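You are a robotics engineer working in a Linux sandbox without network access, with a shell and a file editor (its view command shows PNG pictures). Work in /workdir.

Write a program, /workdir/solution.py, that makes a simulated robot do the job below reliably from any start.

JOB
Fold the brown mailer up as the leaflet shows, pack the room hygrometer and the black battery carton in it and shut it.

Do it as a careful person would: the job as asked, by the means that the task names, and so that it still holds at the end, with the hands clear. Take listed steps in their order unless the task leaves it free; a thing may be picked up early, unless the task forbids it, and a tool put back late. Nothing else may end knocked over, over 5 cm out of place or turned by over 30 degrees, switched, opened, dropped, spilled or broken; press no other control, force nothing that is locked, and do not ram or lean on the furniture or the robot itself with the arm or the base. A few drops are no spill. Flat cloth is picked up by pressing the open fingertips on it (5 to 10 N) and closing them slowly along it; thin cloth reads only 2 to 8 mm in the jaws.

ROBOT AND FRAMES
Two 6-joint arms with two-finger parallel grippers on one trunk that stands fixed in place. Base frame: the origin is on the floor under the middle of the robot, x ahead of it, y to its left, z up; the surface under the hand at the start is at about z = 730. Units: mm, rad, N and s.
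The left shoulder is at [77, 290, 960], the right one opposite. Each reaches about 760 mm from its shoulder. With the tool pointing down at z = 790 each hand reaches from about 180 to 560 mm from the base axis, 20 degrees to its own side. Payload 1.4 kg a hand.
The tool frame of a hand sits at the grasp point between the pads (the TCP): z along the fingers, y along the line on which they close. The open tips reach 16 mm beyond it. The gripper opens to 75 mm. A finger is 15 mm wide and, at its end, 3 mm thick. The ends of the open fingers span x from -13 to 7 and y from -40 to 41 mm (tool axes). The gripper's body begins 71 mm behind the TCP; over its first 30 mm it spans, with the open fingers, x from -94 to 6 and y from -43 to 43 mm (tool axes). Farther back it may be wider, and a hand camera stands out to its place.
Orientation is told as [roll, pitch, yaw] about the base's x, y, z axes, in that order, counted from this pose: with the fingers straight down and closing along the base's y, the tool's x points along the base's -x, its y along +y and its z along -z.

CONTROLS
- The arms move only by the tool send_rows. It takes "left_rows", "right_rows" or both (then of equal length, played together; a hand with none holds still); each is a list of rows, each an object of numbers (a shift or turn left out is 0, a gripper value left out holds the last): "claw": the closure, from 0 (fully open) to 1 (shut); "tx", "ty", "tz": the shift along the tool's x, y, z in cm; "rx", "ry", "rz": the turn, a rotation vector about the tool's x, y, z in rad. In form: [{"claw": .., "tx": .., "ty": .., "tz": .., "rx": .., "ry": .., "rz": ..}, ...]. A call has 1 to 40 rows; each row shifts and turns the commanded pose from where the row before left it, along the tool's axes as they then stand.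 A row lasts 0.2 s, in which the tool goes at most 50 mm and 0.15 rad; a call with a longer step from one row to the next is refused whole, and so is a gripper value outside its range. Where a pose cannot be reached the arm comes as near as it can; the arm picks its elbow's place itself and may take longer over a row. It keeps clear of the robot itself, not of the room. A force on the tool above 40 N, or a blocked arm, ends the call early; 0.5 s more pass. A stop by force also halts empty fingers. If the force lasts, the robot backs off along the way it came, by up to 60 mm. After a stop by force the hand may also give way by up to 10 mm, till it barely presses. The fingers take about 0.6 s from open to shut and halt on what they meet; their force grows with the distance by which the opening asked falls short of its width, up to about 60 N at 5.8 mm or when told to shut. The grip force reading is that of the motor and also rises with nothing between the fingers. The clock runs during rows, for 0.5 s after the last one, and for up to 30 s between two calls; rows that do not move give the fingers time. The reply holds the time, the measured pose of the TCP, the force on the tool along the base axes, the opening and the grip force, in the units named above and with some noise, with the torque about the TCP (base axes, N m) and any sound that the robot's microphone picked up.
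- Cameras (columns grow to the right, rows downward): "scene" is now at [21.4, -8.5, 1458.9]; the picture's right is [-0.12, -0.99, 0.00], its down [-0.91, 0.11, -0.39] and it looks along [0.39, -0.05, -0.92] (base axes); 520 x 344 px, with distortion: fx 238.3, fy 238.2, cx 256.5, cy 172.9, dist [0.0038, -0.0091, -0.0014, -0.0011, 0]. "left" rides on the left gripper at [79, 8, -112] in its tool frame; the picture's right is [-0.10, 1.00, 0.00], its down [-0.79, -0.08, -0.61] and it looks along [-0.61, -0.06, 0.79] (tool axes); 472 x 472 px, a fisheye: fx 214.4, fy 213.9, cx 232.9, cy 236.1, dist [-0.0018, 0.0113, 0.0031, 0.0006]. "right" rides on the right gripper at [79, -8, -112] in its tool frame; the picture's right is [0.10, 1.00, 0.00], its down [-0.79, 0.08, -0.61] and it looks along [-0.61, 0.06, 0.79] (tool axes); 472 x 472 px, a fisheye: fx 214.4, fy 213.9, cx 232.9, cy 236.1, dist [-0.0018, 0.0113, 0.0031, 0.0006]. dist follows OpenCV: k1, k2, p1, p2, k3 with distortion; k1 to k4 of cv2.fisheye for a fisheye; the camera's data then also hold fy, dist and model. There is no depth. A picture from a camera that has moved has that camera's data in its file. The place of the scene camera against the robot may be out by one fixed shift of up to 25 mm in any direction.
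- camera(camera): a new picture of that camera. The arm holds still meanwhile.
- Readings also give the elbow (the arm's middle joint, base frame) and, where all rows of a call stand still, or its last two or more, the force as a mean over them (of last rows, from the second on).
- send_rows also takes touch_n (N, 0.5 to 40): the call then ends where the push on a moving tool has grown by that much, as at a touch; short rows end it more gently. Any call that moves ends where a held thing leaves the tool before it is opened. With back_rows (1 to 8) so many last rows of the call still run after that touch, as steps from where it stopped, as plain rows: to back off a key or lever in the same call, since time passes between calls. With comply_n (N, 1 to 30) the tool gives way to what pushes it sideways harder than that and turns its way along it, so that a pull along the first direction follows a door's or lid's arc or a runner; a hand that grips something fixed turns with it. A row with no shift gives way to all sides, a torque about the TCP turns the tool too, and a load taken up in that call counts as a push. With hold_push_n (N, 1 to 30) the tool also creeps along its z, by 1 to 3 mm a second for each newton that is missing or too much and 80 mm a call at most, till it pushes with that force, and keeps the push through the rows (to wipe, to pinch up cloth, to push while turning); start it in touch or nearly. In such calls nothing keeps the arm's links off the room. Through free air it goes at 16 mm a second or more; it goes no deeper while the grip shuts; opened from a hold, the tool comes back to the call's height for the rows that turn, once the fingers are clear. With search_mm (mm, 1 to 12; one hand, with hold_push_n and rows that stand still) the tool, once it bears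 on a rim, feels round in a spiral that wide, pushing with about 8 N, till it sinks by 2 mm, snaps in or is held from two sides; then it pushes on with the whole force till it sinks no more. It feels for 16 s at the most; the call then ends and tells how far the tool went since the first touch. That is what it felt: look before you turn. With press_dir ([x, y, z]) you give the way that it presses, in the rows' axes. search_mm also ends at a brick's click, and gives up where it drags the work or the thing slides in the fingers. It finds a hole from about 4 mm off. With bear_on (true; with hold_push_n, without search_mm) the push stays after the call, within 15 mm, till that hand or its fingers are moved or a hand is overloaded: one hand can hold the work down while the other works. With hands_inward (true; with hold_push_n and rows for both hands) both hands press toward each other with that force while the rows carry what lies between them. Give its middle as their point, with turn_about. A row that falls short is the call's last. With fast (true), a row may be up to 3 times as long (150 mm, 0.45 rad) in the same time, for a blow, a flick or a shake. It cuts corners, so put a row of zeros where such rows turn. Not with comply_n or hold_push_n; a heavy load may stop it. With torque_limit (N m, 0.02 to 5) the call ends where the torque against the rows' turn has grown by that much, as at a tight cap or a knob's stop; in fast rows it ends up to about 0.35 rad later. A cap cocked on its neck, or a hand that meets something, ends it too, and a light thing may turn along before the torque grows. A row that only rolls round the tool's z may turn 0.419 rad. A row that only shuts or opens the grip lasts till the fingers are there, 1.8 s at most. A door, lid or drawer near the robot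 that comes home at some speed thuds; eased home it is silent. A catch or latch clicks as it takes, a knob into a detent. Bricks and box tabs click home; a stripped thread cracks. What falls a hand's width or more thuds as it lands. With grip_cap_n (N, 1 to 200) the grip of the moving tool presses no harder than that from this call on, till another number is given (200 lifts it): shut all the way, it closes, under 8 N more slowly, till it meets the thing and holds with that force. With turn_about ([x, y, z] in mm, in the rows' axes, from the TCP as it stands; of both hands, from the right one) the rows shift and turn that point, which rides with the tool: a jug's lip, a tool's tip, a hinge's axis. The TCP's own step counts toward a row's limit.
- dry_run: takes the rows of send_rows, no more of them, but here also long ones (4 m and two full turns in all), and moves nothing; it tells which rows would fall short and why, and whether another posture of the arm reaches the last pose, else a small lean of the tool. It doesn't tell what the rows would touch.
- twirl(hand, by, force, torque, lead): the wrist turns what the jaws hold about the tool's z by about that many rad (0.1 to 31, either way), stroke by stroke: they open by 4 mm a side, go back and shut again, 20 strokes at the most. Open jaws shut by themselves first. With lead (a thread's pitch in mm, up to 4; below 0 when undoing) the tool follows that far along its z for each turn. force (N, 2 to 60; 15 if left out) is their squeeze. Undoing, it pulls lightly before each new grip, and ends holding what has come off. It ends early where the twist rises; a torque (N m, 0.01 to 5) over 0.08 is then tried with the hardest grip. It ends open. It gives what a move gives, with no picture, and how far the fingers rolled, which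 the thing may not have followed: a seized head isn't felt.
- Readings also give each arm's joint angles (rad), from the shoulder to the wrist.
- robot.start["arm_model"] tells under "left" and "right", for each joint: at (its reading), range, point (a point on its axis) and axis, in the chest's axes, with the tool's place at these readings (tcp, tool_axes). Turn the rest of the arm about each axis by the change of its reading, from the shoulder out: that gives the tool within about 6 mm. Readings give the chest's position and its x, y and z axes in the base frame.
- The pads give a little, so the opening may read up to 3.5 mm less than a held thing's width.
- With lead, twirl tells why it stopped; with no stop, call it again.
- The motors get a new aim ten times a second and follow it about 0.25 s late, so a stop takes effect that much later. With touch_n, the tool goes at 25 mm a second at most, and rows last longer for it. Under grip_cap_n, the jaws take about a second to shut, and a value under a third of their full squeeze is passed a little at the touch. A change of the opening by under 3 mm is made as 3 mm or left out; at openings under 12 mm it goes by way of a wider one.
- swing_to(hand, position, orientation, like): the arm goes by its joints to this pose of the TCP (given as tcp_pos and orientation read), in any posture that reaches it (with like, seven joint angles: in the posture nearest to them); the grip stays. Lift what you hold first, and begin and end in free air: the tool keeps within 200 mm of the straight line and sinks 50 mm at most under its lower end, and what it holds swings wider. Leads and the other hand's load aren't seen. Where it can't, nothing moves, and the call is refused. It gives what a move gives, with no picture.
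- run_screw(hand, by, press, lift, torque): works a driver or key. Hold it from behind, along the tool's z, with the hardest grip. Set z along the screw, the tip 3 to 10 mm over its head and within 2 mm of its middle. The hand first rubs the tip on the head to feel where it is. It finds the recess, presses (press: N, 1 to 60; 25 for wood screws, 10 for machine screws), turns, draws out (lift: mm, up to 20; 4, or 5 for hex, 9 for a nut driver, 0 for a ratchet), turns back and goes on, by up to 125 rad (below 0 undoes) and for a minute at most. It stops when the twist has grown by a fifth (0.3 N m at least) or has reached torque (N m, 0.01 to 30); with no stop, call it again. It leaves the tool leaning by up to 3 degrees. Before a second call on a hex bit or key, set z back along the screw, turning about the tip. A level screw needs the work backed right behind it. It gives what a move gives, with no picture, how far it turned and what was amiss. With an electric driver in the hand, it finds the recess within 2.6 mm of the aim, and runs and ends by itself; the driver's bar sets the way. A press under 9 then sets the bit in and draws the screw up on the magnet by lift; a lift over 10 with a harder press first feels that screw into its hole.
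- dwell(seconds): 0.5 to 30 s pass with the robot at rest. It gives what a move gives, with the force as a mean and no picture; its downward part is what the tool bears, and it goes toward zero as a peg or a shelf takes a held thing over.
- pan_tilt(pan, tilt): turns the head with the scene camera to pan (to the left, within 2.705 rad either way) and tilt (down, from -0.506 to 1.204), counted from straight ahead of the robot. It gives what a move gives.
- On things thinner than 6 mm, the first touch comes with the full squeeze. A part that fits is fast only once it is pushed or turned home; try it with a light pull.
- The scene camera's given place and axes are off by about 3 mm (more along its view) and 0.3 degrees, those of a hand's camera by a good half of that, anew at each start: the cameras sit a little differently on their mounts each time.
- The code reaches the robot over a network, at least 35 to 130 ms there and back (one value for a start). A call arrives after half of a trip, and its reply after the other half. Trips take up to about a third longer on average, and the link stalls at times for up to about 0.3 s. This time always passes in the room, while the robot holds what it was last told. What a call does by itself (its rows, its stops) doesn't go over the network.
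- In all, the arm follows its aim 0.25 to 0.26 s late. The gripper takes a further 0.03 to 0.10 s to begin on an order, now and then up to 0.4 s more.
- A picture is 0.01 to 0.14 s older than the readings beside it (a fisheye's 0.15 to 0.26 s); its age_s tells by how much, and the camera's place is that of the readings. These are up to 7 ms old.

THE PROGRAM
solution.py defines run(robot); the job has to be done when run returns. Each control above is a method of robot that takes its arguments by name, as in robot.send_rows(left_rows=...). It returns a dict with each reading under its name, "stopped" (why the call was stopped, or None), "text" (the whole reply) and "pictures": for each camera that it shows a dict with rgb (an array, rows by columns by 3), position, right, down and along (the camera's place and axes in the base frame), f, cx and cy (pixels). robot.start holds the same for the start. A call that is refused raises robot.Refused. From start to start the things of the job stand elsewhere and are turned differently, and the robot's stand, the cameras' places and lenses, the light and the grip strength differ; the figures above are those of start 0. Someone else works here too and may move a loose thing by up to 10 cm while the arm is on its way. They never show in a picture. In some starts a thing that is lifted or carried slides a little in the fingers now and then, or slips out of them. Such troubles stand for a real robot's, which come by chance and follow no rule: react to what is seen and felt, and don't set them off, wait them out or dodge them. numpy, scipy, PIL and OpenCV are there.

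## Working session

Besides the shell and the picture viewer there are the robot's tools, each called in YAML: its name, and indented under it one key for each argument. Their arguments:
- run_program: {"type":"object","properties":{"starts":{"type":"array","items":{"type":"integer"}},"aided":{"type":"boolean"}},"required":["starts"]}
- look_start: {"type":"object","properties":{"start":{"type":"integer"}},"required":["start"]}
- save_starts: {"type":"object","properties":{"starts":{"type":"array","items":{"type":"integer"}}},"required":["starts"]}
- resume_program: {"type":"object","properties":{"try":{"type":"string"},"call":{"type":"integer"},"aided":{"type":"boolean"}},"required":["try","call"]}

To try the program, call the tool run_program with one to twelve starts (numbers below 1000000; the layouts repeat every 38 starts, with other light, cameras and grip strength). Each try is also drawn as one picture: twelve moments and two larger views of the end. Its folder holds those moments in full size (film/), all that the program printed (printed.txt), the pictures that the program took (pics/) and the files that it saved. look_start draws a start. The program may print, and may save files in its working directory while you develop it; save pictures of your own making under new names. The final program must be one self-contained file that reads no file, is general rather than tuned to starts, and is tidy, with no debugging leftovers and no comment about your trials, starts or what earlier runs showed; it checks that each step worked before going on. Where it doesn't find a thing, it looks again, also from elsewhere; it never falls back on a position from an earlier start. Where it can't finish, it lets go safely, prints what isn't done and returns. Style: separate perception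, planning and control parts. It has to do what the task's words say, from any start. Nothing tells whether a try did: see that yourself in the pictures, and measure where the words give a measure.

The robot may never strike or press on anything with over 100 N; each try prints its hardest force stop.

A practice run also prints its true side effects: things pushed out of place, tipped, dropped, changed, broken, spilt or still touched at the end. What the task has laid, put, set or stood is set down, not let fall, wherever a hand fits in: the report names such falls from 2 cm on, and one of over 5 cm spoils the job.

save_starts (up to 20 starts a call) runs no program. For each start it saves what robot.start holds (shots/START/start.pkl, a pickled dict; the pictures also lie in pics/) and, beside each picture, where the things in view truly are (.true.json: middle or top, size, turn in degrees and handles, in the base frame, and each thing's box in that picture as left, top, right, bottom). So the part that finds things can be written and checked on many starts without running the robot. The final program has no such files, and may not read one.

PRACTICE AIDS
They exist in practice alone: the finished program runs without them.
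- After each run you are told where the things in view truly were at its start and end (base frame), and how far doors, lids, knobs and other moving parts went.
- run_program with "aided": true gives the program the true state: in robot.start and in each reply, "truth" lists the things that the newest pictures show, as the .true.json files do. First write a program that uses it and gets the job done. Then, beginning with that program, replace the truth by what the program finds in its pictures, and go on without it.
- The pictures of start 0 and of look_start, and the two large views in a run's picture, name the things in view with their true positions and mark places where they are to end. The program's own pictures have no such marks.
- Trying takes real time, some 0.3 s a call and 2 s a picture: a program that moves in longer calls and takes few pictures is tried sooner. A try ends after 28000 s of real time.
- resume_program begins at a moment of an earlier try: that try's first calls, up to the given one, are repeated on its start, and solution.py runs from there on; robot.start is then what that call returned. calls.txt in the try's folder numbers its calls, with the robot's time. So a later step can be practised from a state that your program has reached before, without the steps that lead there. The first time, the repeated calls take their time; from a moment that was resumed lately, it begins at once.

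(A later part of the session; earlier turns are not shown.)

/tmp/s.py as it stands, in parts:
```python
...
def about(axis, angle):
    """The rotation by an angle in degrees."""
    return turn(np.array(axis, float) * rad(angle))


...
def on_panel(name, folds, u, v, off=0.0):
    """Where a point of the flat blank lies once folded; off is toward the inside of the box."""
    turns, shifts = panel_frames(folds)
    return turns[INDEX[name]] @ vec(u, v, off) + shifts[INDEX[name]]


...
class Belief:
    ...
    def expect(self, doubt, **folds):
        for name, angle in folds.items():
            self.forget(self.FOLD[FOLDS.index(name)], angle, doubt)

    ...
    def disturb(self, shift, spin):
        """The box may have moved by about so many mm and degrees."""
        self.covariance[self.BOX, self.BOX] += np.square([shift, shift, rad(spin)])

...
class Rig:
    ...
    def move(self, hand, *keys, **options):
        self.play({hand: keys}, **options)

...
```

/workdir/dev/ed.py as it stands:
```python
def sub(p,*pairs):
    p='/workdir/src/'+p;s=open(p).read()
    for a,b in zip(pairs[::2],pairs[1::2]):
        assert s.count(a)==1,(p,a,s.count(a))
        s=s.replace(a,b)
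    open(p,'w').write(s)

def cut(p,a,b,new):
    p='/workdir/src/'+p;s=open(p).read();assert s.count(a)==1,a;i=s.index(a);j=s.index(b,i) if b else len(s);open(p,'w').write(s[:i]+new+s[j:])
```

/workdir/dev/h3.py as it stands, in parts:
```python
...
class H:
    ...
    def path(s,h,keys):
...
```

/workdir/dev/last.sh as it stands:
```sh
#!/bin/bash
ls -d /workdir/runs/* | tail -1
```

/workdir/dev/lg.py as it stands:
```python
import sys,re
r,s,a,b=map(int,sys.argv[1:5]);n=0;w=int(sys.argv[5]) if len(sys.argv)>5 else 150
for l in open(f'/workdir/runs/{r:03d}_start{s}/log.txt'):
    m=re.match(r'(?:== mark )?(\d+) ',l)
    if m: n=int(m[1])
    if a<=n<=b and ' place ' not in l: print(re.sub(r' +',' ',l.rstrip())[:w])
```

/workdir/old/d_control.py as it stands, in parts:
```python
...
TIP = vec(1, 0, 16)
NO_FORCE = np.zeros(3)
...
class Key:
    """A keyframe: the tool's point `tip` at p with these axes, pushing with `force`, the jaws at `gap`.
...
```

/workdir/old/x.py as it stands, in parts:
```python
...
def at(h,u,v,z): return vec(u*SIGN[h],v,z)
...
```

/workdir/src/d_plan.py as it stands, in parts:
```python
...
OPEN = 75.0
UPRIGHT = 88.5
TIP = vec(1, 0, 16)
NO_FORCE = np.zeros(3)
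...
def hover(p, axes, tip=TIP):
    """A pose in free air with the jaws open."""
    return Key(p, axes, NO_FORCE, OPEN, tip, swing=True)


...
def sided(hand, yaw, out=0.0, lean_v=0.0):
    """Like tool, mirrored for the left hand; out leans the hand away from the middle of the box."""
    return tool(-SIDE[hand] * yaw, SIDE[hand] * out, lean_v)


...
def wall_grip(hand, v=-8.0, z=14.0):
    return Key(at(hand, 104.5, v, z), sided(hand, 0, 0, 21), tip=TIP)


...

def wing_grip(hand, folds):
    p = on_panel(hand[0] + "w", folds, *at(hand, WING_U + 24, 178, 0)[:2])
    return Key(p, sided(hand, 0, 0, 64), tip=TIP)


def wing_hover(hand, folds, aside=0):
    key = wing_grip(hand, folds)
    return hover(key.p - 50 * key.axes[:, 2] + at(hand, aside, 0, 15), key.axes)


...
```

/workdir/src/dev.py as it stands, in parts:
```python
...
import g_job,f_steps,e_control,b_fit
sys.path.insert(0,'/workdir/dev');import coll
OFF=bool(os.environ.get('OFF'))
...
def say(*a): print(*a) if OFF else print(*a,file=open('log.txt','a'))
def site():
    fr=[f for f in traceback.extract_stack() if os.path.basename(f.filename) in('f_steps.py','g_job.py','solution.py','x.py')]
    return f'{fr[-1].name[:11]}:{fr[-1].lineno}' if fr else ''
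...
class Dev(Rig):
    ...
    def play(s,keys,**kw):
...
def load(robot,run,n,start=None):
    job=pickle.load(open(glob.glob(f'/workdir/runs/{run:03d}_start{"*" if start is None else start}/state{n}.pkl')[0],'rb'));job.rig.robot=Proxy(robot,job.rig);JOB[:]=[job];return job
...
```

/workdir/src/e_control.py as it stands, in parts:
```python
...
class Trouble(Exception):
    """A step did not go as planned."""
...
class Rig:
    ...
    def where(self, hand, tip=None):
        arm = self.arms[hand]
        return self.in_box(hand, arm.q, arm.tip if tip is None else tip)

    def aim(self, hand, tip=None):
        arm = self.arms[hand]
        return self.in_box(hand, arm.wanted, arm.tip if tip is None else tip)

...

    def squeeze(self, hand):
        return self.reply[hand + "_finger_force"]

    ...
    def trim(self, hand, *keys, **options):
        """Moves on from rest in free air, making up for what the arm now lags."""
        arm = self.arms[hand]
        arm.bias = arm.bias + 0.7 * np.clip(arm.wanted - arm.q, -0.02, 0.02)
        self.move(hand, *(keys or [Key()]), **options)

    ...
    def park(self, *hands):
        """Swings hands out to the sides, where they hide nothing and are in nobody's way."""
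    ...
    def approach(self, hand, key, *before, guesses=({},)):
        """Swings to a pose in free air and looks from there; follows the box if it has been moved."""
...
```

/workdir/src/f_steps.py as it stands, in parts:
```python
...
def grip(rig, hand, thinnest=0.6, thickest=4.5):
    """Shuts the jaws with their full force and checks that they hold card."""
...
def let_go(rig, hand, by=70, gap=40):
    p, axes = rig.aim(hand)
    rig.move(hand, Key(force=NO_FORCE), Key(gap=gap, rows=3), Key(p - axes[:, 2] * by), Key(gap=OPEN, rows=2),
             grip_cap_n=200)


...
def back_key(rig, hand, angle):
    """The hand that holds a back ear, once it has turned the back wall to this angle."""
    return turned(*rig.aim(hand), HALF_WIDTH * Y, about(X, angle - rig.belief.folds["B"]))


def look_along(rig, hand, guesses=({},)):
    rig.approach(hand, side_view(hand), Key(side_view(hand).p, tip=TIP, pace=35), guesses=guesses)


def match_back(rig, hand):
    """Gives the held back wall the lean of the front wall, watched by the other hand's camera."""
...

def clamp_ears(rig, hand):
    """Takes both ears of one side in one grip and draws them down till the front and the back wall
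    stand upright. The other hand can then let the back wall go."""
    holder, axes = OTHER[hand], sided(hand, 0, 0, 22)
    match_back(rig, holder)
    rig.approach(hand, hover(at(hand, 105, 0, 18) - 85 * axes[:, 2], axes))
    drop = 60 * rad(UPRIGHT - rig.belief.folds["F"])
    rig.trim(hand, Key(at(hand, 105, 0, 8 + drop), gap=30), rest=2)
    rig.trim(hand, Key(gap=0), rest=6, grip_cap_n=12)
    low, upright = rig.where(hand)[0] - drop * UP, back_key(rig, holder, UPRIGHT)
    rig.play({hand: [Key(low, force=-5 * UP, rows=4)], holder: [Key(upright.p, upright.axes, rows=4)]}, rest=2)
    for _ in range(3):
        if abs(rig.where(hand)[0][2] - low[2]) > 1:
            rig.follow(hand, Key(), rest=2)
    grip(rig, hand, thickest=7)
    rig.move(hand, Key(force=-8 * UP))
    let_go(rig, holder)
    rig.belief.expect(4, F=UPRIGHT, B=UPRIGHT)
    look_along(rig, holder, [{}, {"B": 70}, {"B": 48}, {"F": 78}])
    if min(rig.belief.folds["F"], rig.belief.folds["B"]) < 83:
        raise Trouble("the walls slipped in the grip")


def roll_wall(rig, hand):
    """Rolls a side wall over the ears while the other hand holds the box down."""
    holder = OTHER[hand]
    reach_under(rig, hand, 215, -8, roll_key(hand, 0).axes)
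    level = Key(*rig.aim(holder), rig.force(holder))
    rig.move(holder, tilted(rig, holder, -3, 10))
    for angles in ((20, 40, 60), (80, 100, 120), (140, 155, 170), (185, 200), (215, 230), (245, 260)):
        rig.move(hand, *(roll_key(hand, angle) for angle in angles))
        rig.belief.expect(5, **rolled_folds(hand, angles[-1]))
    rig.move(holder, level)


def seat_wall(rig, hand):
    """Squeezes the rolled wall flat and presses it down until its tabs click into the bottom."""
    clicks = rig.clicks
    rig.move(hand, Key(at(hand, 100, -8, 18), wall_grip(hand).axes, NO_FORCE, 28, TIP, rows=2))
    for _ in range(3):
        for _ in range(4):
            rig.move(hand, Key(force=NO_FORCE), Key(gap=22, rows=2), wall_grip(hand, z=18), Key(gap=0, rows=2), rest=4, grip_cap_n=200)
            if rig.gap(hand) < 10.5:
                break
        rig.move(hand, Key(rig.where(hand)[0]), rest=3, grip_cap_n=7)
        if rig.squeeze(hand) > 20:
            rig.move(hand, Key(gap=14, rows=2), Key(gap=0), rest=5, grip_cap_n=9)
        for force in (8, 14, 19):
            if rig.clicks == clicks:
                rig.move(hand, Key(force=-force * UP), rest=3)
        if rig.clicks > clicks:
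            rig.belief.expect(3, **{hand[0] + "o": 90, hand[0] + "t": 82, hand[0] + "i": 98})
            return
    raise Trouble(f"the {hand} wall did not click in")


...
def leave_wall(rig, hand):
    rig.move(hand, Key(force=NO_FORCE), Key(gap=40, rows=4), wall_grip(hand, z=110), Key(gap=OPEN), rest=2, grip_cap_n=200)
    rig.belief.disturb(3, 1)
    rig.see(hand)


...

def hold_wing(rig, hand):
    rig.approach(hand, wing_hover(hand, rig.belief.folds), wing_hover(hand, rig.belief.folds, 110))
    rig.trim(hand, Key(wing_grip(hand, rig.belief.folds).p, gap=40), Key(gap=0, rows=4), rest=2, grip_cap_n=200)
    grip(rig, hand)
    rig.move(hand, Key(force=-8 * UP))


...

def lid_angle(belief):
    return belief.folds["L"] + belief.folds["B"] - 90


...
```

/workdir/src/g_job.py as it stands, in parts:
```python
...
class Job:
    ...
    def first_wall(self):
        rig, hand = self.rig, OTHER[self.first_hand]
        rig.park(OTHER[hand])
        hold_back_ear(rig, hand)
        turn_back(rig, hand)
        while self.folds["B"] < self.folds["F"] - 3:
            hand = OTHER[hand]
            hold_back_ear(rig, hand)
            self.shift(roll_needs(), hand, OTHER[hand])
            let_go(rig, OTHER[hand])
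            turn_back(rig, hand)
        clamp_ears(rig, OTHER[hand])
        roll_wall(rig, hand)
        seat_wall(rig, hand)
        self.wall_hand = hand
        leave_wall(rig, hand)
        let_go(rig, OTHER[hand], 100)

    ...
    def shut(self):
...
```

```bash
cd /workdir; python3 dev/lg.py 082 24 3 75 200
```

```text
3 LOOK s q0.64 c0 n182 s87,46,-88,82 at 352,17,-87 box-10,7,1,y-0
== mark 3 raise_front 352,17,-87 t3
4 drag:105 l -111,12,70 e0,-5,-3 F0,0,2 g75 r 112,-1,72 e-1,-2,-1 F0,-1,1 g75 box-10,7,1,y-0
5 LOOK l q0.47 c3 n102 tip -94,9,76 box-1,-1,1,y-0
6 LOOK r q0.57 c2 n118 tip 137,-8,64 box3,1,1,y-0
7 drag:112 l -113,12,4 e-2,-5,1 F0,-1,10 g0/45 r 115,-3,1 e3,-4,-2 F1,0,6 g0/44 box3,1,1,y-0
8 drag:115 l -96,27,5 e7,6,1 F-2,-3,3 g0/44 r 128,9,1 e2,-2,0 F0,-4,7 g0/44 box10,5,1,y2
9 drag:120 l -97,26,5 e12,12,1 r3,-2,-1 F2,2,-1 g0/44 r 128,9,1 e4,-4,0 F0,-5,7 g0/44 box10,5,1,y2
10 drag:120 l -101,20,5 e14,12,1 r3,-2,-1 F1,3,-2 g0/44 r 128,9,1 e6,-5,0 F0,-4,7 g0/45 box10,5,1,y2
11 drag:122 l -102,18,69 e-2,-2,-1 F0,0,-3 g75 r 127,8,70 e-2,-2,0 F-1,1,-2 g75 box10,5,2,y2
12 LOOK l q0.52 c0 n133 tip -110,17,69 box2,1,2,y0
13 LOOK r q0.55 c1 n135 tip 120,-1,69 box2,0,2,y0
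14 drag:105 l -111,10,71 e0,-3,-2 F-1,-3,1 g75 r 111,-28,72 e2,-2,-1 F-1,3,-2 g75 box2,0,2,y0
15 LOOK l q0.52 c2 n122 tip -109,12,71 box3,1,2,y-0
16 LOOK r q0.55 c1 n141 tip 113,-28,70 box3,1,2,y-0
17 drag:112 l -113,8,4 e-2,-4,1 F0,-1,10 g0/44 r 113,-31,0 e3,-4,-3 F0,1,9 g0/40 box3,1,1,y-0
18 drag:115 l -97,26,5 e9,11,1 F-3,-2,4 g0/44 r 124,15,0 e2,-1,0 F0,-5,5 g0/39 box7,20,1,y4
19 drag:120 l -102,22,5 e13,17,1 r3,-2,-1 F3,3,0 g0/45 r 124,15,0 e3,-2,0 F1,-5,6 g0/40 box7,20,1,y4
20 drag:120 l -105,16,5 e14,18,1 r3,-3,-1 F1,3,-1 g0/45 r 124,16,0 e4,-1,0 F2,-5,6 g0/40 box7,21,1,y4
21 drag:122 l -105,15,69 e0,-2,-1 F0,1,-2 g75 r 122,15,69 e-1,-1,-1 F0,0,-3 g75 box7,21,2,y4
22 LOOK l q0.52 c1 n102 tip -111,2,69 box2,1,2,y-0
23 LOOK r q0.56 c0 n150 tip 117,-13,69 box2,1,2,y-0
24 drag:105 l -111,9,71 e0,-3,-2 F-1,-4,1 g75 r 106,-45,73 e1,0,-1 F-1,4,-1 g75 box2,1,2,y-0
25 LOOK l q0.52 c1 n128 tip -109,8,71 box3,1,2,y-0
26 LOOK r q0.57 c1 n139 tip 107,-45,71 box3,1,2,y-0
27 drag:112 l -112,8,4 e0,-4,1 F1,-2,8 g0/42 r 109,-51,0 e4,-6,-3 F0,1,5 g0/44 box3,1,1,y-0
28 drag:115 l -107,-6,4 e2,0,0 F0,5,4 g0/42 r 124,-23,0 e3,0,0 F0,-4,4 g0/44 box6,1,1,y4
29 drag:122 l -107,-4,70 e0,2,0 F1,1,-2 g75 r 122,-24,71 e-2,-1,1 F-1,0,-1 g75 box6,1,2,y4
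30 LOOK l q0.55 c1 n122 tip -111,4,70 box3,1,2,y-0
31 LOOK r q0.55 c0 n148 tip 115,-33,71 box2,0,2,y-0
32 raise_front:55 r 459,-224,240 e-1,0,-1 F-1,-1,-2 g75 box2,0,2,y-0
== mark 32 pinch_front 384,18,-77 t48
33 pinch_front:152 l -72,-146,29 e-2,-3,-1 F3,2,-2 g75 box2,0,2,y-0
34 LOOK l q0.43 c1 n89 tip -74,-147,28 box2,1,2,y-0
35 pinch_front:153 l -70,-138,11 e0,-1,-1 F-1,-1,1 g68 box2,1,2,y-0
36 pinch_front:154 l -75,-129,-2 e-5,-9,-2 F-1,-1,26 g68 box2,1,2,y-0
37 pinch_front:158 l -75,-129,-2 e-5,-9,-2 F0,-1,26 g68 box2,1,2,y-0
38 pinch_front:158 l -74,-129,-2 e-4,-9,-2 F-2,-6,25 g68 box2,1,2,y-0
39 pinch_front:159 l -74,-129,-1 e-4,-8,-1 F-1,-7,26 g66/7 box2,1,2,y-0
40 pinch_front:162 l -75,-63,1 e-5,-9,-3 F-2,-6,26 g66/6 box2,1,2,y-0 F=3
41 pinch_front:163 l -74,-63,1 e-4,-9,-2 F-1,-6,25 g66/15 box2,1,2,y-0 F=11
42 pinch_front:164 l -75,-67,3 e-5,-13,0 F2,3,1 g58 box1,2,2,y-0 ['stopped in row 6 (left hand): the force on the tool passed i']
!! Trouble in raising the front wall: stopped in row 6 (left hand): the force on the tool passed its limit at 40 N (the readings are from after the stop); the commanded pose is now the measured one ['
43 let_go:24 l -89,-30,46 e0,0,-3 F0,-1,-2 g75 box2,1,2,y-0
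44 rise:40 l -84,-55,108 e0,1,-2 F1,0,-2 g75 box2,1,2,y-0
45 <lambda>:43 l -478,0,243 e-2,4,2 F-2,2,1 g75 box2,1,2,y-0 [spacer -523,317,13,y-13]
46 <lambda>:43 l -487,-10,224 e-12,-6,-17 r2,4,-1 F0,4,1 g75 box2,1,2,y-0
47 <lambda>:43 l -491,-6,224 e3,2,-3 F0,3,0 g75 box2,1,2,y-0
48 LOOK s q0.65 c0 n182 at 383,18,-77 box3,2,2,y0 F~-5(11)
49 overlook:62 l -124,-58,208 e2,-2,-2 F-3,-3,-1 g75 box3,2,2,y0
50 LOOK l q0.36 c2 n160 s-16,-14,-16,-24,-33 tip -123,-56,207 box3,3,2,y-0 F~11(11)
51 take_stock:80 l -475,-7,239 e0,-2,-2 F0,-1,-1 g75 box3,3,2,y-0 [spacer -533,274,13,y-13]
52 overlook:62 r 86,-103,211 e-2,1,1 F2,-3,0 g75 box3,3,2,y-0 [spacer -543,231,13,y-13]
53 LOOK r q0.57 c1 n154 s63,64,63,59,46 tip 88,-105,212 box4,2,2,y-0 F~2(11)
54 take_stock:80 r 464,-219,244 e4,3,4 F2,3,1 g75 box4,2,2,y-0 [spacer -533,274,13,y-13]
== mark 54 raise_front 382,19,-77 t91
55 drag:105 l -114,0,72 e0,-3,-1 F1,0,2 g75 r 109,-27,71 e0,-3,-2 F0,0,1 g75 box4,2,2,y-0
56 LOOK l q0.44 c3 n90 tip -114,-2,71 box4,2,2,y-0 F~6(11)
57 LOOK r q0.54 c2 n147 tip 107,-27,72 box3,2,2,y0 F~6(11)
58 drag:112 l -115,-1,3 e-2,-3,1 F0,-1,8 g0/40 r 109,-29,1 e0,-6,-2 F-2,0,8 g0/45 box3,2,1,y0
59 drag:115 l -113,25,4 e1,2,0 F-2,-5,7 g0/40 r 96,-51,2 e-1,3,1 F2,5,6 g0/44 box3,5,1,y-6
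60 drag:122 l -112,23,69 e1,-3,-1 F0,0,-1 g75 r 100,-51,69 e4,0,-1 F0,-1,-2 g75 box3,5,2,y-6
61 LOOK l q0.38 c2 n92 tip -115,9,69 box2,2,2,y-0 F~7(11)
62 LOOK r q0.54 c1 n135 tip 106,-42,67 box2,3,2,y-0
63 drag:105 l -115,-5,71 e-2,0,-2 F1,3,-1 g75 r 111,-20,72 e1,0,-1 F1,-3,0 g75 box2,3,2,y-0
64 LOOK l q0.44 c1 n98 tip -114,-6,71 box2,3,2,y-0
65 LOOK r q0.54 c1 n145 tip 110,-19,73 box2,3,2,y-0
66 drag:112 l -117,-7,4 e-3,-2,1 F0,0,11 g0/43 r 111,-25,1 e1,-6,-2 F0,1,8 g0/39 box2,3,1,y-0
67 drag:115 l -120,12,4 e-1,8,0 F-1,-4,6 g0/43 r 105,-39,2 e-1,3,1 F0,5,6 g0/39 box0,-2,1,y-2
68 drag:120 l -118,11,4 e-2,14,1 F2,1,2 g0/43 r 105,-39,2 e-2,6,1 F1,5,5 g0/39 box0,-2,1,y-2
69 drag:120 l -118,10,4 e-2,20,1 r4,0,0 F0,2,2 g0/43 r 105,-41,2 e-3,7,1 F1,5,5 g0/40 box0,-2,1,y-2
70 drag:120 l -118,9,4 e-2,25,1 r5,0,1 F1,4,0 g0/43 r 105,-42,3 e-3,7,2 F0,5,5 g0/39 box0,-3,1,y-2
71 drag:122 l -118,8,69 e0,-1,-1 F0,0,-1 g75 r 109,-41,69 e4,0,-1 F1,-1,-2 g75 box1,-4,2,y-2
72 LOOK l q0.36 c1 n91 tip -117,8,69 box4,0,2,y-0
73 LOOK r q0.53 c1 n136 tip 112,-31,68 box3,2,2,y0
74 drag:105 l -114,-4,71 e-1,0,-2 F1,3,0 g75 r 111,-16,72 e-1,-2,-1 F0,-2,0 g75 box3,2,2,y0
75 LOOK l q0.50 c0 n127 tip -113,-4,70 box3,2,2,y0
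```

```bash
cd /workdir; for s in 2 27; do grep -h 'clamp_ears\|seat_wall\|match_back\|look_along' -A0 runs/082_start$s/log.txt | cut -c1-170; echo; done; grep -h 'click' runs/07[5-9]*/log.txt runs/08[01]*/log.txt | cut -c1-150 | head -20
```

```text
== mark 110   clamp_ears 368,-73,-91 t233
111 look_along:306 l -161,-21,117 e-1,-1,-2 F0,-3,-1 g75 box-4,-1,1,y1   
--
113 clamp_ears:325 l -107,-34,94 e-2,-2,-2 F-3,-2,0 g75 box-2,2,1,y1   
--
115 clamp_ears:327 l -106,-1,15 e-1,-1,0 F-1,-3,1 g30 box-2,1,1,y0   
116 clamp_ears:328 l -102,2,17 e3,2,1 F-3,-4,2 g2/16 box-2,1,1,y0 lbe=93  
117 clamp_ears:330 l -103,0,11 e0,-3,2 F-3,-3,8 g3/13 r 105,25,29 e-2,1,3 F0,-1,10 g2/52 box-2,1,1,y0 B=86 F=84  
118 clamp_ears:333 l -103,1,11 e-1,-2,2 F-4,-5,10 g3/13 box-2,1,1,y0   
119 clamp_ears:333 l -103,0,11 e-1,-2,2 F-1,-3,13 g3/13 box-2,1,1,y0   
120 clamp_ears:333 l -104,1,10 e-1,-2,0 F0,-2,14 g3/13 box-2,1,1,y0   
--
123 clamp_ears:335 l -103,0,9 e-1,-2,0 F-2,-3,16 g2/53 box-2,2,1,y0   
--
125 look_along:306 r 159,-22,119 e-1,-3,-1 F-2,-3,0 g75 box-2,2,1,y0 lbe=91  
--
== mark 141   seat_wall 366,-73,-90 t289
142 seat_wall:358 r 97,-11,19 e-3,-3,1 F1,-1,0 g26/2 box-3,9,1,y-2 ri=62 rt=98  
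143 seat_wall:361 r 104,-11,20 e0,-3,2 F-2,2,2 g9/37 box-3,9,1,y-2 ri=111 rt=69  
144 seat_wall:364 r 104,-11,20 e-1,-1,0 F-1,3,0 g9/37 box-3,9,1,y-2   
145 seat_wall:366 r 104,-13,20 e0,-3,0 F-1,3,0 g9/10 box-3,9,1,y-2 lfe=92  
146 seat_wall:369 r 104,-14,18 e0,-4,-2 F0,1,9 g9/10 box-3,9,1,y-2 ri=108 rt=72  
147 seat_wall:369 r 105,-16,15 e1,-5,-5 F1,0,15 g9/12 box-3,9,1,y-2 ri=100 rt=80  ['heard: click, click']
--
== mark 169   seat_wall 374,-71,-91 t339
170 seat_wall:358 l -93,-8,22 e7,0,4 F-2,-2,3 g27 box-2,2,1,y-1 li=59 lt=99  
171 seat_wall:361 l -97,-8,23 e8,0,5 F-1,0,2 g18/48 box-2,2,2,y-1 li=86 lt=82  
172 seat_wall:361 l -101,-8,23 e4,0,5 F4,2,1 g9/53 box-1,2,2,y-1 li=109 lt=71  
173 seat_wall:364 l -100,-8,25 e0,0,1 F-2,0,-2 g9/8 box-2,1,2,y-1   
174 seat_wall:369 l -100,-12,20 e1,-4,-3 F-3,1,11 g9/8 box-2,1,1,y0 li=100 lt=80  ['heard: click, click']

== mark 110   clamp_ears 377,0,-91 t225
111 look_along:306 l -163,-20,119 e-2,-1,-1 F-1,-3,0 g75 box1,3,1,y1   
--
113 match_back:316 r 104,32,34 e-2,0,3 F0,0,9 g2/59 box3,6,1,y1 B=80  
--
115 clamp_ears:325 l -106,-33,95 e-1,-2,-2 F0,1,1 g75 box3,6,1,y1   
--
117 clamp_ears:327 l -104,-1,17 e1,-1,0 F-1,-2,1 g30 box2,4,1,y1   
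118 clamp_ears:328 l -104,0,17 e1,0,0 F-2,-2,0 g2/59 box2,4,1,y1 lbe=92  
119 clamp_ears:330 l -104,-2,6 e0,-3,-1 F0,-1,7 g3/15 r 104,24,27 e-2,0,2 F1,-2,10 g2/59 box2,4,1,y1 B=90 F=87 lfe=92  
120 clamp_ears:333 l -104,-2,7 e0,-2,-1 F-3,-4,7 g3/15 box2,4,1,y1   
--
123 clamp_ears:335 l -104,-3,6 e0,-4,-1 F0,-2,11 g2/59 box2,4,1,y1   
--
125 look_along:306 r 161,-22,118 e1,-2,-1 F2,-3,0 g75 box2,4,1,y1   
--
== mark 141   seat_wall 377,-1,-90 t280
142 seat_wall:358 r 97,-7,21 e-3,1,3 F1,-1,1 g26 box0,8,1,y-1 ri=63 rt=97  
143 seat_wall:361 r 104,-6,23 e-1,2,5 F-2,2,0 g9/59 box-1,8,2,y-1 ri=109 rt=71  
144 seat_wall:364 r 103,-7,24 e0,-1,1 F-1,-1,-3 g9/10 box0,8,2,y-1   
145 seat_wall:369 r 104,-8,21 e1,-2,-2 F-1,0,10 g9/10 box0,7,1,y-1 ri=106 rt=74  
146 seat_wall:369 r 105,-9,18 e1,-4,-5 F-1,0,14 g9/11 box0,7,1,y-1 ri=100 rt=80  ['heard: click, click']
--
== mark 169   seat_wall 381,1,-91 t330
170 seat_wall:358 l -96,-11,18 e4,-3,0 F-1,-2,0 g28 box0,6,2,y-0 li=86  
171 seat_wall:361 l -104,-9,19 e1,-1,1 F0,-1,0 g11 box2,6,2,y-0 li=109 lt=70  ['stopped in row 5 (left hand): the held thing left the tool; ']
172 seat_wall:361 l -103,-10,19 e1,-2,1 F2,2,-1 g8/59 r 108,-7,14 e3,1,0 F-2,3,6 g8/59 box2,6,2,y-0   
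173 seat_wall:364 l -102,-10,19 e1,0,0 F1,3,-1 g9/10 box2,6,1,y-0   
174 seat_wall:369 l -102,-12,17 e1,-3,-1 F-2,1,10 g9/10 box2,6,1,y-0 li=106 lt=74  
175 seat_wall:369 l -103,-17,6 e0,-7,-13 F0,2,9 g9/5 box2,6,1,y-0 li=99 lt=81  ['heard: click, click']

328 seat_wall:284 l -98,-13,21 e1,-4,-2 F1,1,12 g9/9 box6,4,1,y1 li=100 lt=80  ['heard: click, click']
358 seat_wall:284 r 94,-7,23 e-1,-4,-2 F0,1,12 g9/9 box-8,4,1,y-0 ri=100 rt=80  ['heard: click, click']
196 seat_wall:284 l -103,-9,20 e-3,-4,-6 F-1,0,13 g9/11 box5,-2,1,y2 li=100 lt=80  ['heard: click, click']
224 seat_wall:284 r 100,-14,16 e-1,-6,-9 F-2,2,12 g9/10 box2,6,1,y0 ri=100 rt=80  ['heard: click, click']
275 seat_wall:284 l -99,-17,14 e1,-6,-6 F0,1,13 g9/10 box4,7,1,y1   ['heard: click, click']
303 seat_wall:284 r 101,-11,18 e1,-5,-7 F1,1,13 g10/10 box-1,5,1,y-1 ri=100 rt=80  ['heard: click, click']
162 seat_wall:284 l -100,-12,19 e1,-3,-3 F-2,-1,12 g9/9 box4,7,1,y0 li=100 lt=80  ['heard: click, click']
194 seat_wall:284 r 106,-14,5 e0,-4,-10 F-1,2,10 g9/5 box0,5,1,y1 ri=100 rt=81  ['heard: click, click']
```

```bash
cd /workdir; cat > solution.py <<'E'
import sys; sys.path.insert(0,'/workdir/src')
from dev import *
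@guard
def run(robot):
    job=load(robot,82,179,16); rig=job.rig; hand='right'
    rig.move(hand, Key(at(hand, 100, -8, 18), wall_grip(hand).axes, NO_FORCE, 22, TIP, rows=2))
    rig.move('left',Key(force=NO_FORCE),Key(gap=12,rows=2),rest=3)
    f_steps.seat_wall(rig,hand)
    leave_wall(rig,hand)
E
```

```text
(no output)
```

resume_program:
  try: "082_start16"
  call: 179
  aided: true

```text
start 16: the program ran to its end; ended at 369 s after 18 calls; force stops 0; side effects: pk box is still touched; pk box right side is still touched; pk box right inner is still touched; picture: runs/084_start16/film.png
truly, at the start (base frame, mm): brown mailer middle [425.0, 52.0, 731.0], turned 161.0 degrees; room hygrometer middle [396.0, 329.0, 740.0], turned -5.0 degrees; brown mailer inside top [423.0, 49.0, 733.0], turned 161.0 degrees; black battery carton middle [415.0, -328.0, 738.0], turned 134.0 degrees; brown mailer right outer wall middle [292.0, 97.0, 731.0], turned to 0.0 degrees (shut 90.0, open 0.0); brown mailer right wall top middle [259.0, 108.0, 731.0], turned to 0.0 degrees (shut 90.0, open 0.0); brown mailer right front ear middle [328.0, 187.0, 731.0], turned to -0.0 degrees (shut 90.0, open 0.0); brown mailer right inner wall middle [226.0, 119.0, 731.0], turned to 0.0 degrees (shut 90.0, open 0.0); brown mailer right lid wing middle [248.0, -95.0, 731.0], turned to 0.0 degrees (shut 90.0, open 0.0); brown mailer right back ear middle [266.0, 4.0, 731.0], turned to 0.0 degrees (shut 90.0, open 0.0); brown mailer front wall middle [456.0, 145.0, 731.0], turned to 0.0 degrees (shut 90.0, open 0.0); brown mailer lid middle [362.0, -132.0, 731.0], turned to 0.0 degrees (shut 90.0, open 0.0); brown mailer back wall middle [393.0, -41.0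, 731.0], turned to -0.0 degrees (shut 90.0, open 0.0); brown mailer tuck flap middle [333.0, -220.0, 731.0], turned to -0.0 degrees (shut 90.0, open 0.0); brown mailer left lid wing middle [476.0, -172.0, 731.0], turned to 0.0 degrees (shut 90.0, open 0.0); brown mailer left outer wall middle [557.0, 7.0, 731.0], turned to 0.0 degrees (shut 90.0, open 0.0)
truly, at the end (base frame, mm): brown mailer middle [397.0, 36.0, 731.0], turned -91.0 degrees; room hygrometer middle [396.0, 329.0, 740.0], turned -5.0 degrees; brown mailer inside top [401.0, 36.0, 733.0], turned -91.0 degrees; black battery carton middle [415.0, -328.0, 738.0], turned 134.0 degrees; brown mailer right outer wall middle [395.0, -73.0, 763.0], turned to 90.2 degrees (shut 90.0, open 0.0); brown mailer right inner wall middle [395.0, -66.0, 766.0], turned to 115.4 degrees (shut 90.0, open 0.0); brown mailer right front ear middle [355.0, -69.0, 765.0], turned to 89.8 degrees (shut 90.0, open 0.0); brown mailer left back ear middle [438.0, 141.0, 765.0], turned to 87.5 degrees (shut 90.0, open 0.0); brown mailer left front ear middle [358.0, 142.0, 765.0], turned to 87.7 degrees (shut 90.0, open 0.0); brown mailer left outer wall middle [399.0, 176.0, 732.0], turned to 0.8 degrees (shut 90.0, open 0.0); brown mailer right wall top middle [395.0, -69.0, 796.0], turned to 64.5 degrees (shut 90.0, open 0.0); brown mailer right back ear middle [436.0, -70.0, 765.0], turned to 89.8 degrees (shut 90.0, open 0.0); brown mailer left wall top middle [399.0, 210.0, 732.0], turned to 0.0 degrees (shut 90.0, open 0.0); brown mailer left inner wall middle [400.0, 245.0, 733.0], turned to 0.0 degrees (shut 90.0, open 0.0); brown mailer front wall middle [327.0, 37.0, 763.0], turned to 83.3 degrees (shut 90.0, open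 0.0); brown mailer back wall middle [467.0, 35.0, 763.0], turned to 83.3 degrees (shut 90.0, open 0.0)
truly, parts that move: brown mailer right outer wall turns from 90 (shut) to 0 (open) degrees: 0 at the start, 0 to 90.4 on the way, 90.2 at the end; brown mailer right wall top turns from 90 (shut) to 0 (open) degrees: 0 at the start, 0 to 73.7 on the way, 64.5 at the end; brown mailer right front ear turns from 90 (shut) to 0 (open) degrees: -0 at the start, -7.4 to 166.3 on the way, 89.8 at the end; brown mailer right inner wall turns from 90 (shut) to 0 (open) degrees: 0 at the start, 0 to 116.9 on the way, 115.4 at the end; brown mailer right lid wing turns from 90 (shut) to 0 (open) degrees: 0 at the start, 0 to 1.2 on the way, 0.5 at the end; brown mailer right back ear turns from 90 (shut) to 0 (open) degrees: 0 at the start, 0 to 172 on the way, 89.8 at the end; brown mailer front wall turns from 90 (shut) to 0 (open) degrees: 0 at the start, 0 to 140.1 on the way, 83.3 at the end; brown mailer lid turns from 90 (shut) to 0 (open) degrees: 0 at the start, -3.3 to 0.1 on the way, -3.1 at the end
```

```bash
cd /workdir; cat $(sh dev/last.sh)/log.txt | cut -c1-200
```

```text
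180 run:6 r 99,-5,15 e-1,3,-3 F1,-2,2 g23 box3,5,1,y0 ri=95 rt=72  
181 run:7 l -103,5,10 e0,3,1 F-1,-1,-2 g12 box2,5,2,y0 B=83 F=83 ri=97  
182 seat_wall:358 r 99,-6,15 e-1,2,-3 F2,-2,1 g28 box6,4,1,y0 ri=94 rt=68  
183 seat_wall:361 r 102,-5,15 e-2,3,-3 F-2,1,-1 g8/47 box-1,4,2,y0 ri=111  
184 seat_wall:364 r 100,-2,14 e-2,3,-1 F2,-3,3 g9/9 box-3,6,1,y0   
185 seat_wall:369 r 100,-4,12 e-2,1,-3 F1,-3,13 g9/10 box-3,6,2,y0   
186 seat_wall:369 r 101,-6,4 e-1,-2,-11 F-1,-1,14 g9/9 box-3,6,1,y0   
187 seat_wall:369 r 102,-9,2 e0,-4,-13 F-2,-1,19 g9/10 box-3,6,1,y0 rt=70  
188 seat_wall:361 r 105,-6,12 e1,2,-6 F-1,2,-1 g8/47 box2,3,3,y0,t1 ri=115 rt=65  
189 seat_wall:364 r 107,-5,8 e1,1,-4 F1,-1,3 g9/10 box3,4,2,y0   
190 seat_wall:369 r 107,-7,7 e1,-1,-5 F0,-2,10 g9/10 box3,4,1,y0   
191 seat_wall:369 r 107,-8,4 e1,-2,-8 F0,-1,17 g9/10 box3,4,1,y0   
192 seat_wall:369 r 107,-10,2 e1,-4,-10 F-1,-1,20 g9/10 box3,4,1,y0   
193 seat_wall:361 r 107,-7,12 e3,1,-6 F-1,1,-1 g8/48 box6,4,4,y0,t1 lbe=88 lfe=88 ri=117 rt=63  
194 seat_wall:364 r 108,-5,8 e1,2,-5 F0,0,2 g9/10 box5,5,2,y0   
195 seat_wall:369 r 109,-6,5 e1,0,-7 F0,-1,10 g9/9 box5,5,1,y0   
196 seat_wall:369 r 109,-8,4 e1,-1,-9 F-1,-1,15 g9/10 box5,5,1,y0   
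197 seat_wall:369 r 109,-9,2 e2,-3,-10 F0,-1,20 g9/10 box5,5,1,y0 ri=115  
EXC Trouble('the right wall did not click in') ['run:8', 'seat_wall:373']
```

```bash
cd /workdir; cat > /tmp/e1.py <<'E'
import sys; sys.path.insert(0,'/workdir/dev')
from ed import sub, cut
cut('f_steps.py','def clamp_ears','def roll_wall','''def clamp_ears(rig, hand):
    """Takes both ears of one side in a light grip and draws them down till both stand on the bottom,
    so that the other hand can let the back wall go. Returns the hand's height for upright walls."""
    holder, axes = OTHER[hand], sided(hand, 0, 0, 22)
    match_back(rig, holder)
    rig.approach(hand, hover(at(hand, 105, 0, 22) - 85 * axes[:, 2], axes))
    drop = EAR_LEVER * (EARS_DOWN - rig.belief.folds["F"])
    rig.trim(hand, Key(at(hand, 105, 0, 14 + drop), gap=30), rest=2)
    rig.trim(hand, Key(gap=0), rest=6, grip_cap_n=12)
    rig.move(hand, Key(gap=0), rest=3, grip_cap_n=7)
    low, upright = rig.where(hand)[0] - drop * UP, back_key(rig, holder, UPRIGHT)
    rig.play({hand: [Key(low, force=-5 * UP, rows=4)], holder: [Key(upright.p, upright.axes, rows=4)]}, rest=2)
    for force in (10, 14, 18):
        if rig.where(hand)[0][2] > low[2] - 3:
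            rig.move(hand, Key(force=-force * UP), rest=2)
    grip(rig, hand, thickest=7)
    rig.move(hand, Key(rig.where(hand)[0], force=-8 * UP))
    let_go(rig, holder)
    rig.belief.expect(4, F=EARS_DOWN - 1, B=EARS_DOWN - 1)
    look_along(rig, holder, [{}, {"B": 70}, {"B": 48}, {"F": 78}])
    front, back = rig.belief.folds["F"], rig.belief.folds["B"]
    if min(front, back) < 83 or abs(front - back) > 4:
        raise Trouble("the walls slipped in the grip")
    return rig.height(hand) + EAR_LEVER * ((front + back) / 2 - UPRIGHT)


def set_height(rig, hand, height):
    """Brings the hand that clamps the ears to a height, against their spring."""
    rig.move(hand, Key(rig.where(hand)[0] + (height - rig.height(hand)) * UP, force=-5 * UP), rest=2)
    for _ in range(5):
        miss = height - rig.height(hand)
        if abs(miss) > 0.8:
            rig.move(hand, Key(rig.aim(hand)[0] + miss * UP), rest=2)


''')
cut('f_steps.py','def seat_wall','        for _ in range(4):\n            rig.move(hand, Key(force=NO_FORCE), Key(gap=22','''def seat_wall(rig, hand, clamp_height=None):
    """Squeezes the rolled wall flat and presses it down until its tabs click into the bottom.
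    It only goes down while the front and the back wall stand upright."""
    clicks = rig.clicks
    rig.move(hand, Key(at(hand, 100, -8, 18), wall_grip(hand).axes, NO_FORCE, 28, TIP, rows=2))
    for change in (0, -1.5, 1.5, 0):
        if clamp_height:
            set_height(rig, OTHER[hand], clamp_height + change)
''')
sub('d_plan.py','UPRIGHT = 88.5\n','UPRIGHT, EARS_DOWN = 88.0, 91.0\nEAR_LEVER = rad(60)\n')
sub('e_control.py','    def squeeze(self, hand):','    def height(self, hand):\n        return self.reply[hand + "_tcp_pos"][2]\n\n    def squeeze(self, hand):')
sub('g_job.py','''        clamp_ears(rig, OTHER[hand])
        roll_wall(rig, hand)
        seat_wall(rig, hand)
''','''        clamp_height = clamp_ears(rig, OTHER[hand])
        roll_wall(rig, hand)
        seat_wall(rig, hand, clamp_height)
''')
# wing
cut('d_plan.py','def wing_grip','def wing_hover','''def wing_grip(hand, folds):
    name = hand[0] + "w"
    p = on_panel(name, folds, *at(hand, WING_U + 26, 178, 0)[:2])
    return Key(p, about(UP, SIDE[hand] * (folds[name] - 90)) @ sided(hand, 0, 0, 62), tip=TIP)


''')
cut('f_steps.py','def hold_wing','def lid_angle','''def swing_wing(rig, hand, *angles):
    keys = [wing_grip(hand, {**rig.belief.folds, hand[0] + "w": angle}) for angle in angles]
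    rig.move(hand, *keys)
    rig.belief.expect(3, **{hand[0] + "w": angles[-1]})
    rig.belief.disturb(3, 2)


def hold_wing(rig, hand):
    """Holds the box and its lid by a wing, drawn aside so that the hand is clear of the tuck flap."""
    rig.approach(hand, wing_hover(hand, rig.belief.folds), wing_hover(hand, rig.belief.folds, 110))
    rig.trim(hand, Key(wing_grip(hand, rig.belief.folds).p, gap=40), Key(gap=0, rows=4), rest=2, grip_cap_n=200)
    grip(rig, hand)
    rig.move(hand, Key(force=-8 * UP))
    swing_wing(rig, hand, 78, 66, 55)


def leave_wing(rig, hand):
    swing_wing(rig, hand, 66, 78, 90)
    folds = rig.belief.folds
    rig.move(hand, Key(force=NO_FORCE), Key(gap=40, rows=3), Key(wing_hover(hand, folds).p), Key(wing_hover(hand, folds, 150).p))
    rig.park(hand)


''')
E
python3 /tmp/e1.py; cat > solution.py <<'E'
import sys; sys.path.insert(0,'/workdir/src')
from dev import *
@guard
def run(robot):
    job=load(robot,82,149,16); rig=job.rig; hand='right'
    h=f_steps.clamp_ears(rig,'left'); say(h,rig.height('left'),rig.belief.folds['F'],rig.belief.folds['B'],rig.ang['F'],rig.ang['B'])
    f_steps.roll_wall(rig,hand)
    f_steps.seat_wall(rig,hand,h)
    leave_wall(rig,hand)
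E
```

```text
(no output)
```

resume_program:
  try: "082_start16"
  call: 149
  aided: true

```text
start 16: the program ran to its end; ended at 300 s after 12 calls; force stops 1, the hardest at 40 N; side effects: pk box is still touched; pk box left front ear is still touched; pk box right back ear is still touched; pk box left back ear is still touched; pk box left side is still touched; pk box lid is still touched; picture: runs/085_start16/film.png
truly, at the start (base frame, mm): brown mailer middle [425.0, 52.0, 731.0], turned 161.0 degrees; room hygrometer middle [396.0, 329.0, 740.0], turned -5.0 degrees; brown mailer inside top [423.0, 49.0, 733.0], turned 161.0 degrees; black battery carton middle [415.0, -328.0, 738.0], turned 134.0 degrees; brown mailer right outer wall middle [292.0, 97.0, 731.0], turned to 0.0 degrees (shut 90.0, open 0.0); brown mailer right wall top middle [259.0, 108.0, 731.0], turned to 0.0 degrees (shut 90.0, open 0.0); brown mailer right front ear middle [328.0, 187.0, 731.0], turned to -0.0 degrees (shut 90.0, open 0.0); brown mailer right inner wall middle [226.0, 119.0, 731.0], turned to 0.0 degrees (shut 90.0, open 0.0); brown mailer right lid wing middle [248.0, -95.0, 731.0], turned to 0.0 degrees (shut 90.0, open 0.0); brown mailer right back ear middle [266.0, 4.0, 731.0], turned to 0.0 degrees (shut 90.0, open 0.0); brown mailer front wall middle [456.0, 145.0, 731.0], turned to 0.0 degrees (shut 90.0, open 0.0); brown mailer lid middle [362.0, -132.0, 731.0], turned to 0.0 degrees (shut 90.0, open 0.0); brown mailer back wall middle [393.0, -41.0, 731.0], turned to -0.0 degrees (shut 90.0, open 0.0); brown mailer tuck flap middle [333.0, -220.0, 731.0], turned to -0.0 degrees (shut 90.0, open 0.0); brown mailer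 left lid wing middle [476.0, -172.0, 731.0], turned to 0.0 degrees (shut 90.0, open 0.0); brown mailer left outer wall middle [557.0, 7.0, 731.0], turned to 0.0 degrees (shut 90.0, open 0.0)
truly, at the end (base frame, mm): brown mailer middle [397.0, 38.0, 731.0], turned -89.0 degrees; room hygrometer middle [396.0, 329.0, 740.0], turned -5.0 degrees; brown mailer inside top [401.0, 38.0, 733.0], turned -89.0 degrees; black battery carton middle [415.0, -328.0, 738.0], turned 134.0 degrees; brown mailer right back ear middle [435.0, -64.0, 761.0], turned to 94.4 degrees (shut 90.0, open 0.0); brown mailer left front ear middle [357.0, 144.0, 764.0], turned to 88.2 degrees (shut 90.0, open 0.0); brown mailer left outer wall middle [395.0, 178.0, 732.0], turned to 0.1 degrees (shut 90.0, open 0.0); brown mailer left back ear middle [431.0, 144.0, 761.0], turned to 88.8 degrees (shut 90.0, open 0.0); brown mailer right outer wall middle [399.0, -102.0, 732.0], turned to 0.2 degrees (shut 90.0, open 0.0); brown mailer right front ear middle [360.0, -68.0, 764.0], turned to 87.5 degrees (shut 90.0, open 0.0); brown mailer left wall top middle [394.0, 213.0, 732.0], turned to -0.0 degrees (shut 90.0, open 0.0); brown mailer right wall top middle [400.0, -137.0, 732.0], turned to 1.1 degrees (shut 90.0, open 0.0); brown mailer left inner wall middle [394.0, 247.0, 732.0], turned to 0.0 degrees (shut 90.0, open 0.0); brown mailer back wall middle [463.0, 39.0, 763.0], turned to 91.4 degrees (shut 90.0, open 0.0); brown mailer right inner wall middle [400.0, -171.0, 733.0], turned to 0.0 degrees (shut 90.0, open 0.0); brown mailer right lid wing middle [467.0, -81.0, 861.0], turned to 1.2 degrees (shut 90.0, open 0.0)
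truly, parts that move: brown mailer right outer wall turns from 90 (shut) to 0 (open) degrees: 0 at the start, 0 to 2.2 on the way, 0.2 at the end; brown mailer right wall top turns from 90 (shut) to 0 (open) degrees: 0 at the start, 0 to 4.8 on the way, 1.1 at the end; brown mailer right front ear turns from 90 (shut) to 0 (open) degrees: -0 at the start, -7.4 to 166.3 on the way, 87.5 at the end; brown mailer right inner wall turns from 90 (shut) to 0 (open) degrees: 0 at the start, 0 to 0.1 on the way, 0 at the end; brown mailer right lid wing turns from 90 (shut) to 0 (open) degrees: 0 at the start, 0 to 1.2 on the way, 1.2 at the end; brown mailer right back ear turns from 90 (shut) to 0 (open) degrees: 0 at the start, 0 to 172 on the way, 94.4 at the end; brown mailer front wall turns from 90 (shut) to 0 (open) degrees: 0 at the start, 0 to 140.1 on the way, 80 at the end; brown mailer lid turns from 90 (shut) to 0 (open) degrees: 0 at the start, 0 to 0.1 on the way, 0 at the end
```

```bash
cd /workdir; cat $(sh dev/last.sh)/log.txt | cut -c1-200; cat > solution.py <<'E'
import sys; sys.path.insert(0,'/workdir/src')
from dev import *
@guard
def run(robot):
    job=load(robot,82,249,2); rig=job.rig
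    job.shut()
E
```

```text
150 look_along:306 l -161,-20,120 e0,-1,-1 F0,-5,-1 g75 box1,0,1,y1   
151 LOOK l q0.67 c3 n84 tip -159,-14,121 box2,6,1,y1 
152 match_back:316 r 102,36,28 e-4,2,-2 F0,-1,10 g2/58 box2,6,1,y1 B=82  
153 LOOK l q0.66 c3 n77 tip -158,-16,121 box2,5,1,y1  B~80(82)
154 clamp_ears:325 l -105,-34,100 e0,-3,0 F1,2,0 g75 box3,5,1,y1   
155 LOOK l q0.65 c6 n95 tip -106,-35,98 box3,4,1,y0 
156 clamp_ears:327 l -105,-2,24 e0,-2,-1 F-1,-3,2 g30 box3,4,1,y0   
157 clamp_ears:328 l -104,1,25 e1,1,0 F-1,-4,3 g2/58 box3,4,1,y0   
158 clamp_ears:329 l -104,1,25 e1,1,0 F-1,-2,1 g3/9 box3,4,1,y0   
159 clamp_ears:331 l -102,-2,16 e2,-3,1 F-1,-2,9 g3/10 r 102,30,23 e-5,4,-2 r0,3,-1 F0,-2,9 g2/58 box3,5,1,y1 B=90 F=85 lbe=92  
160 clamp_ears:334 l -102,-2,14 e2,-4,0 F0,-1,14 g3/10 box3,5,1,y1   
161 clamp_ears:334 l -104,-3,4 e0,-4,-10 F0,-1,3 g3/4 box4,6,1,y2 lbe=89 lfe=88 rbe=94  ['stopped in row 3 (left hand): the force on the tool passed i']
EXC Trouble('stopped in row 3 (left hand): the force on the tool passed its limit at 40 N (the readings are from after the stop); the commanded pose is now the measured one') ['run:6', 'clamp_ears:334
```

resume_program:
  try: "082_start2"
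  call: 249
  aided: true

```text
start 2: the program ran to its end; ended at 594 s after 33 calls; force stops 0; side effects: none; picture: runs/086_start2/film.png
truly, at the start (base frame, mm): brown mailer middle [386.0, -88.0, 731.0], turned -110.0 degrees; room hygrometer middle [356.0, 325.0, 740.0], turned 175.0 degrees; brown mailer inside top [390.0, -89.0, 733.0], turned -110.0 degrees; black battery carton middle [393.0, -377.0, 738.0], turned -125.0 degrees; brown mailer right outer wall middle [337.0, -219.0, 731.0], turned to 0.0 degrees (shut 90.0, open 0.0); brown mailer right wall top middle [325.0, -252.0, 731.0], turned to 0.0 degrees (shut 90.0, open 0.0); brown mailer right inner wall middle [314.0, -284.0, 731.0], turned to 0.0 degrees (shut 90.0, open 0.0); brown mailer left front ear middle [342.0, 72.0, 731.0], turned to -0.0 degrees (shut 90.0, open 0.0); brown mailer right front ear middle [249.0, -181.0, 731.0], turned to -0.0 degrees (shut 90.0, open 0.0); brown mailer right back ear middle [430.0, -248.0, 731.0], turned to 0.0 degrees (shut 90.0, open 0.0); brown mailer front wall middle [294.0, -54.0, 731.0], turned to 0.0 degrees (shut 90.0, open 0.0); brown mailer left outer wall middle [434.0, 43.0, 731.0], turned to 0.0 degrees (shut 90.0, open 0.0); brown mailer back wall middle [478.0, -122.0, 731.0], turned to -0.0 degrees (shut 90.0, open 0.0); brown mailer left wall top middle [447.0, 76.0, 731.0], turned to 0.0 degrees (shut 90.0, open 0.0); brown mailer left inner wall middle [458.0, 108.0, 731.0], turned to 0.0 degrees (shut 90.0, open 0.0); brown mailer right lid wing middle [528.0, -269.0, 731.0], turned to 0.0 degrees (shut 90.0, open 0.0)
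truly, at the end (base frame, mm): brown mailer middle [409.0, -55.0, 731.0], turned -91.0 degrees; room hygrometer middle [408.0, -8.0, 743.0], turned -1.0 degrees; brown mailer inside top [413.0, -55.0, 733.0], turned -91.0 degrees; black battery carton middle [402.0, -96.0, 741.0], turned -1.0 degrees; brown mailer tuck flap middle [354.0, -54.0, 895.0], turned to -9.2 degrees (shut 90.0, open 0.0); brown mailer lid middle [424.0, -55.0, 835.0], turned to 50.6 degrees (shut 90.0, open 0.0); brown mailer right lid wing middle [406.0, -150.0, 817.0], turned to 93.3 degrees (shut 90.0, open 0.0); brown mailer front wall middle [343.0, -53.0, 763.0], turned to 89.5 degrees (shut 90.0, open 0.0); brown mailer right wall top middle [407.0, -160.0, 795.0], turned to 82.0 degrees (shut 90.0, open 0.0); brown mailer right front ear middle [370.0, -159.0, 762.0], turned to 89.6 degrees (shut 90.0, open 0.0); brown mailer left lid wing middle [410.0, 41.0, 817.0], turned to 92.7 degrees (shut 90.0, open 0.0); brown mailer right inner wall middle [407.0, -156.0, 764.0], turned to 97.3 degrees (shut 90.0, open 0.0); brown mailer right outer wall middle [407.0, -163.0, 763.0], turned to 89.6 degrees (shut 90.0, open 0.0); brown mailer left wall top middle [412.0, 50.0, 795.0], turned to 80.7 degrees (shut 90.0, open 0.0); brown mailer left front ear middle [375.0, 51.0, 762.0], turned to 89.6 degrees (shut 90.0, open 0.0); brown mailer back wall middle [475.0, -56.0, 763.0], turned to 91.2 degrees (shut 90.0, open 0.0)
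truly, parts that move: brown mailer right outer wall turns from 90 (shut) to 0 (open) degrees: 0 at the start, 0 to 90.4 on the way, 89.6 at the end; brown mailer right wall top turns from 90 (shut) to 0 (open) degrees: 0 at the start, 0 to 98.8 on the way, 82 at the end; brown mailer right inner wall turns from 90 (shut) to 0 (open) degrees: 0 at the start, 0 to 110.6 on the way, 97.3 at the end; brown mailer left front ear turns from 90 (shut) to 0 (open) degrees: -0 at the start, -7.9 to 172 on the way, 89.6 at the end; brown mailer right front ear turns from 90 (shut) to 0 (open) degrees: -0 at the start, -7.9 to 172 on the way, 89.6 at the end; brown mailer right back ear turns from 90 (shut) to 0 (open) degrees: 0 at the start, 0 to 170.6 on the way, 89.6 at the end; brown mailer front wall turns from 90 (shut) to 0 (open) degrees: 0 at the start, 0 to 140.2 on the way, 89.5 at the end; brown mailer left outer wall turns from 90 (shut) to 0 (open) degrees: 0 at the start, 0 to 90.4 on the way, 89.6 at the end
```

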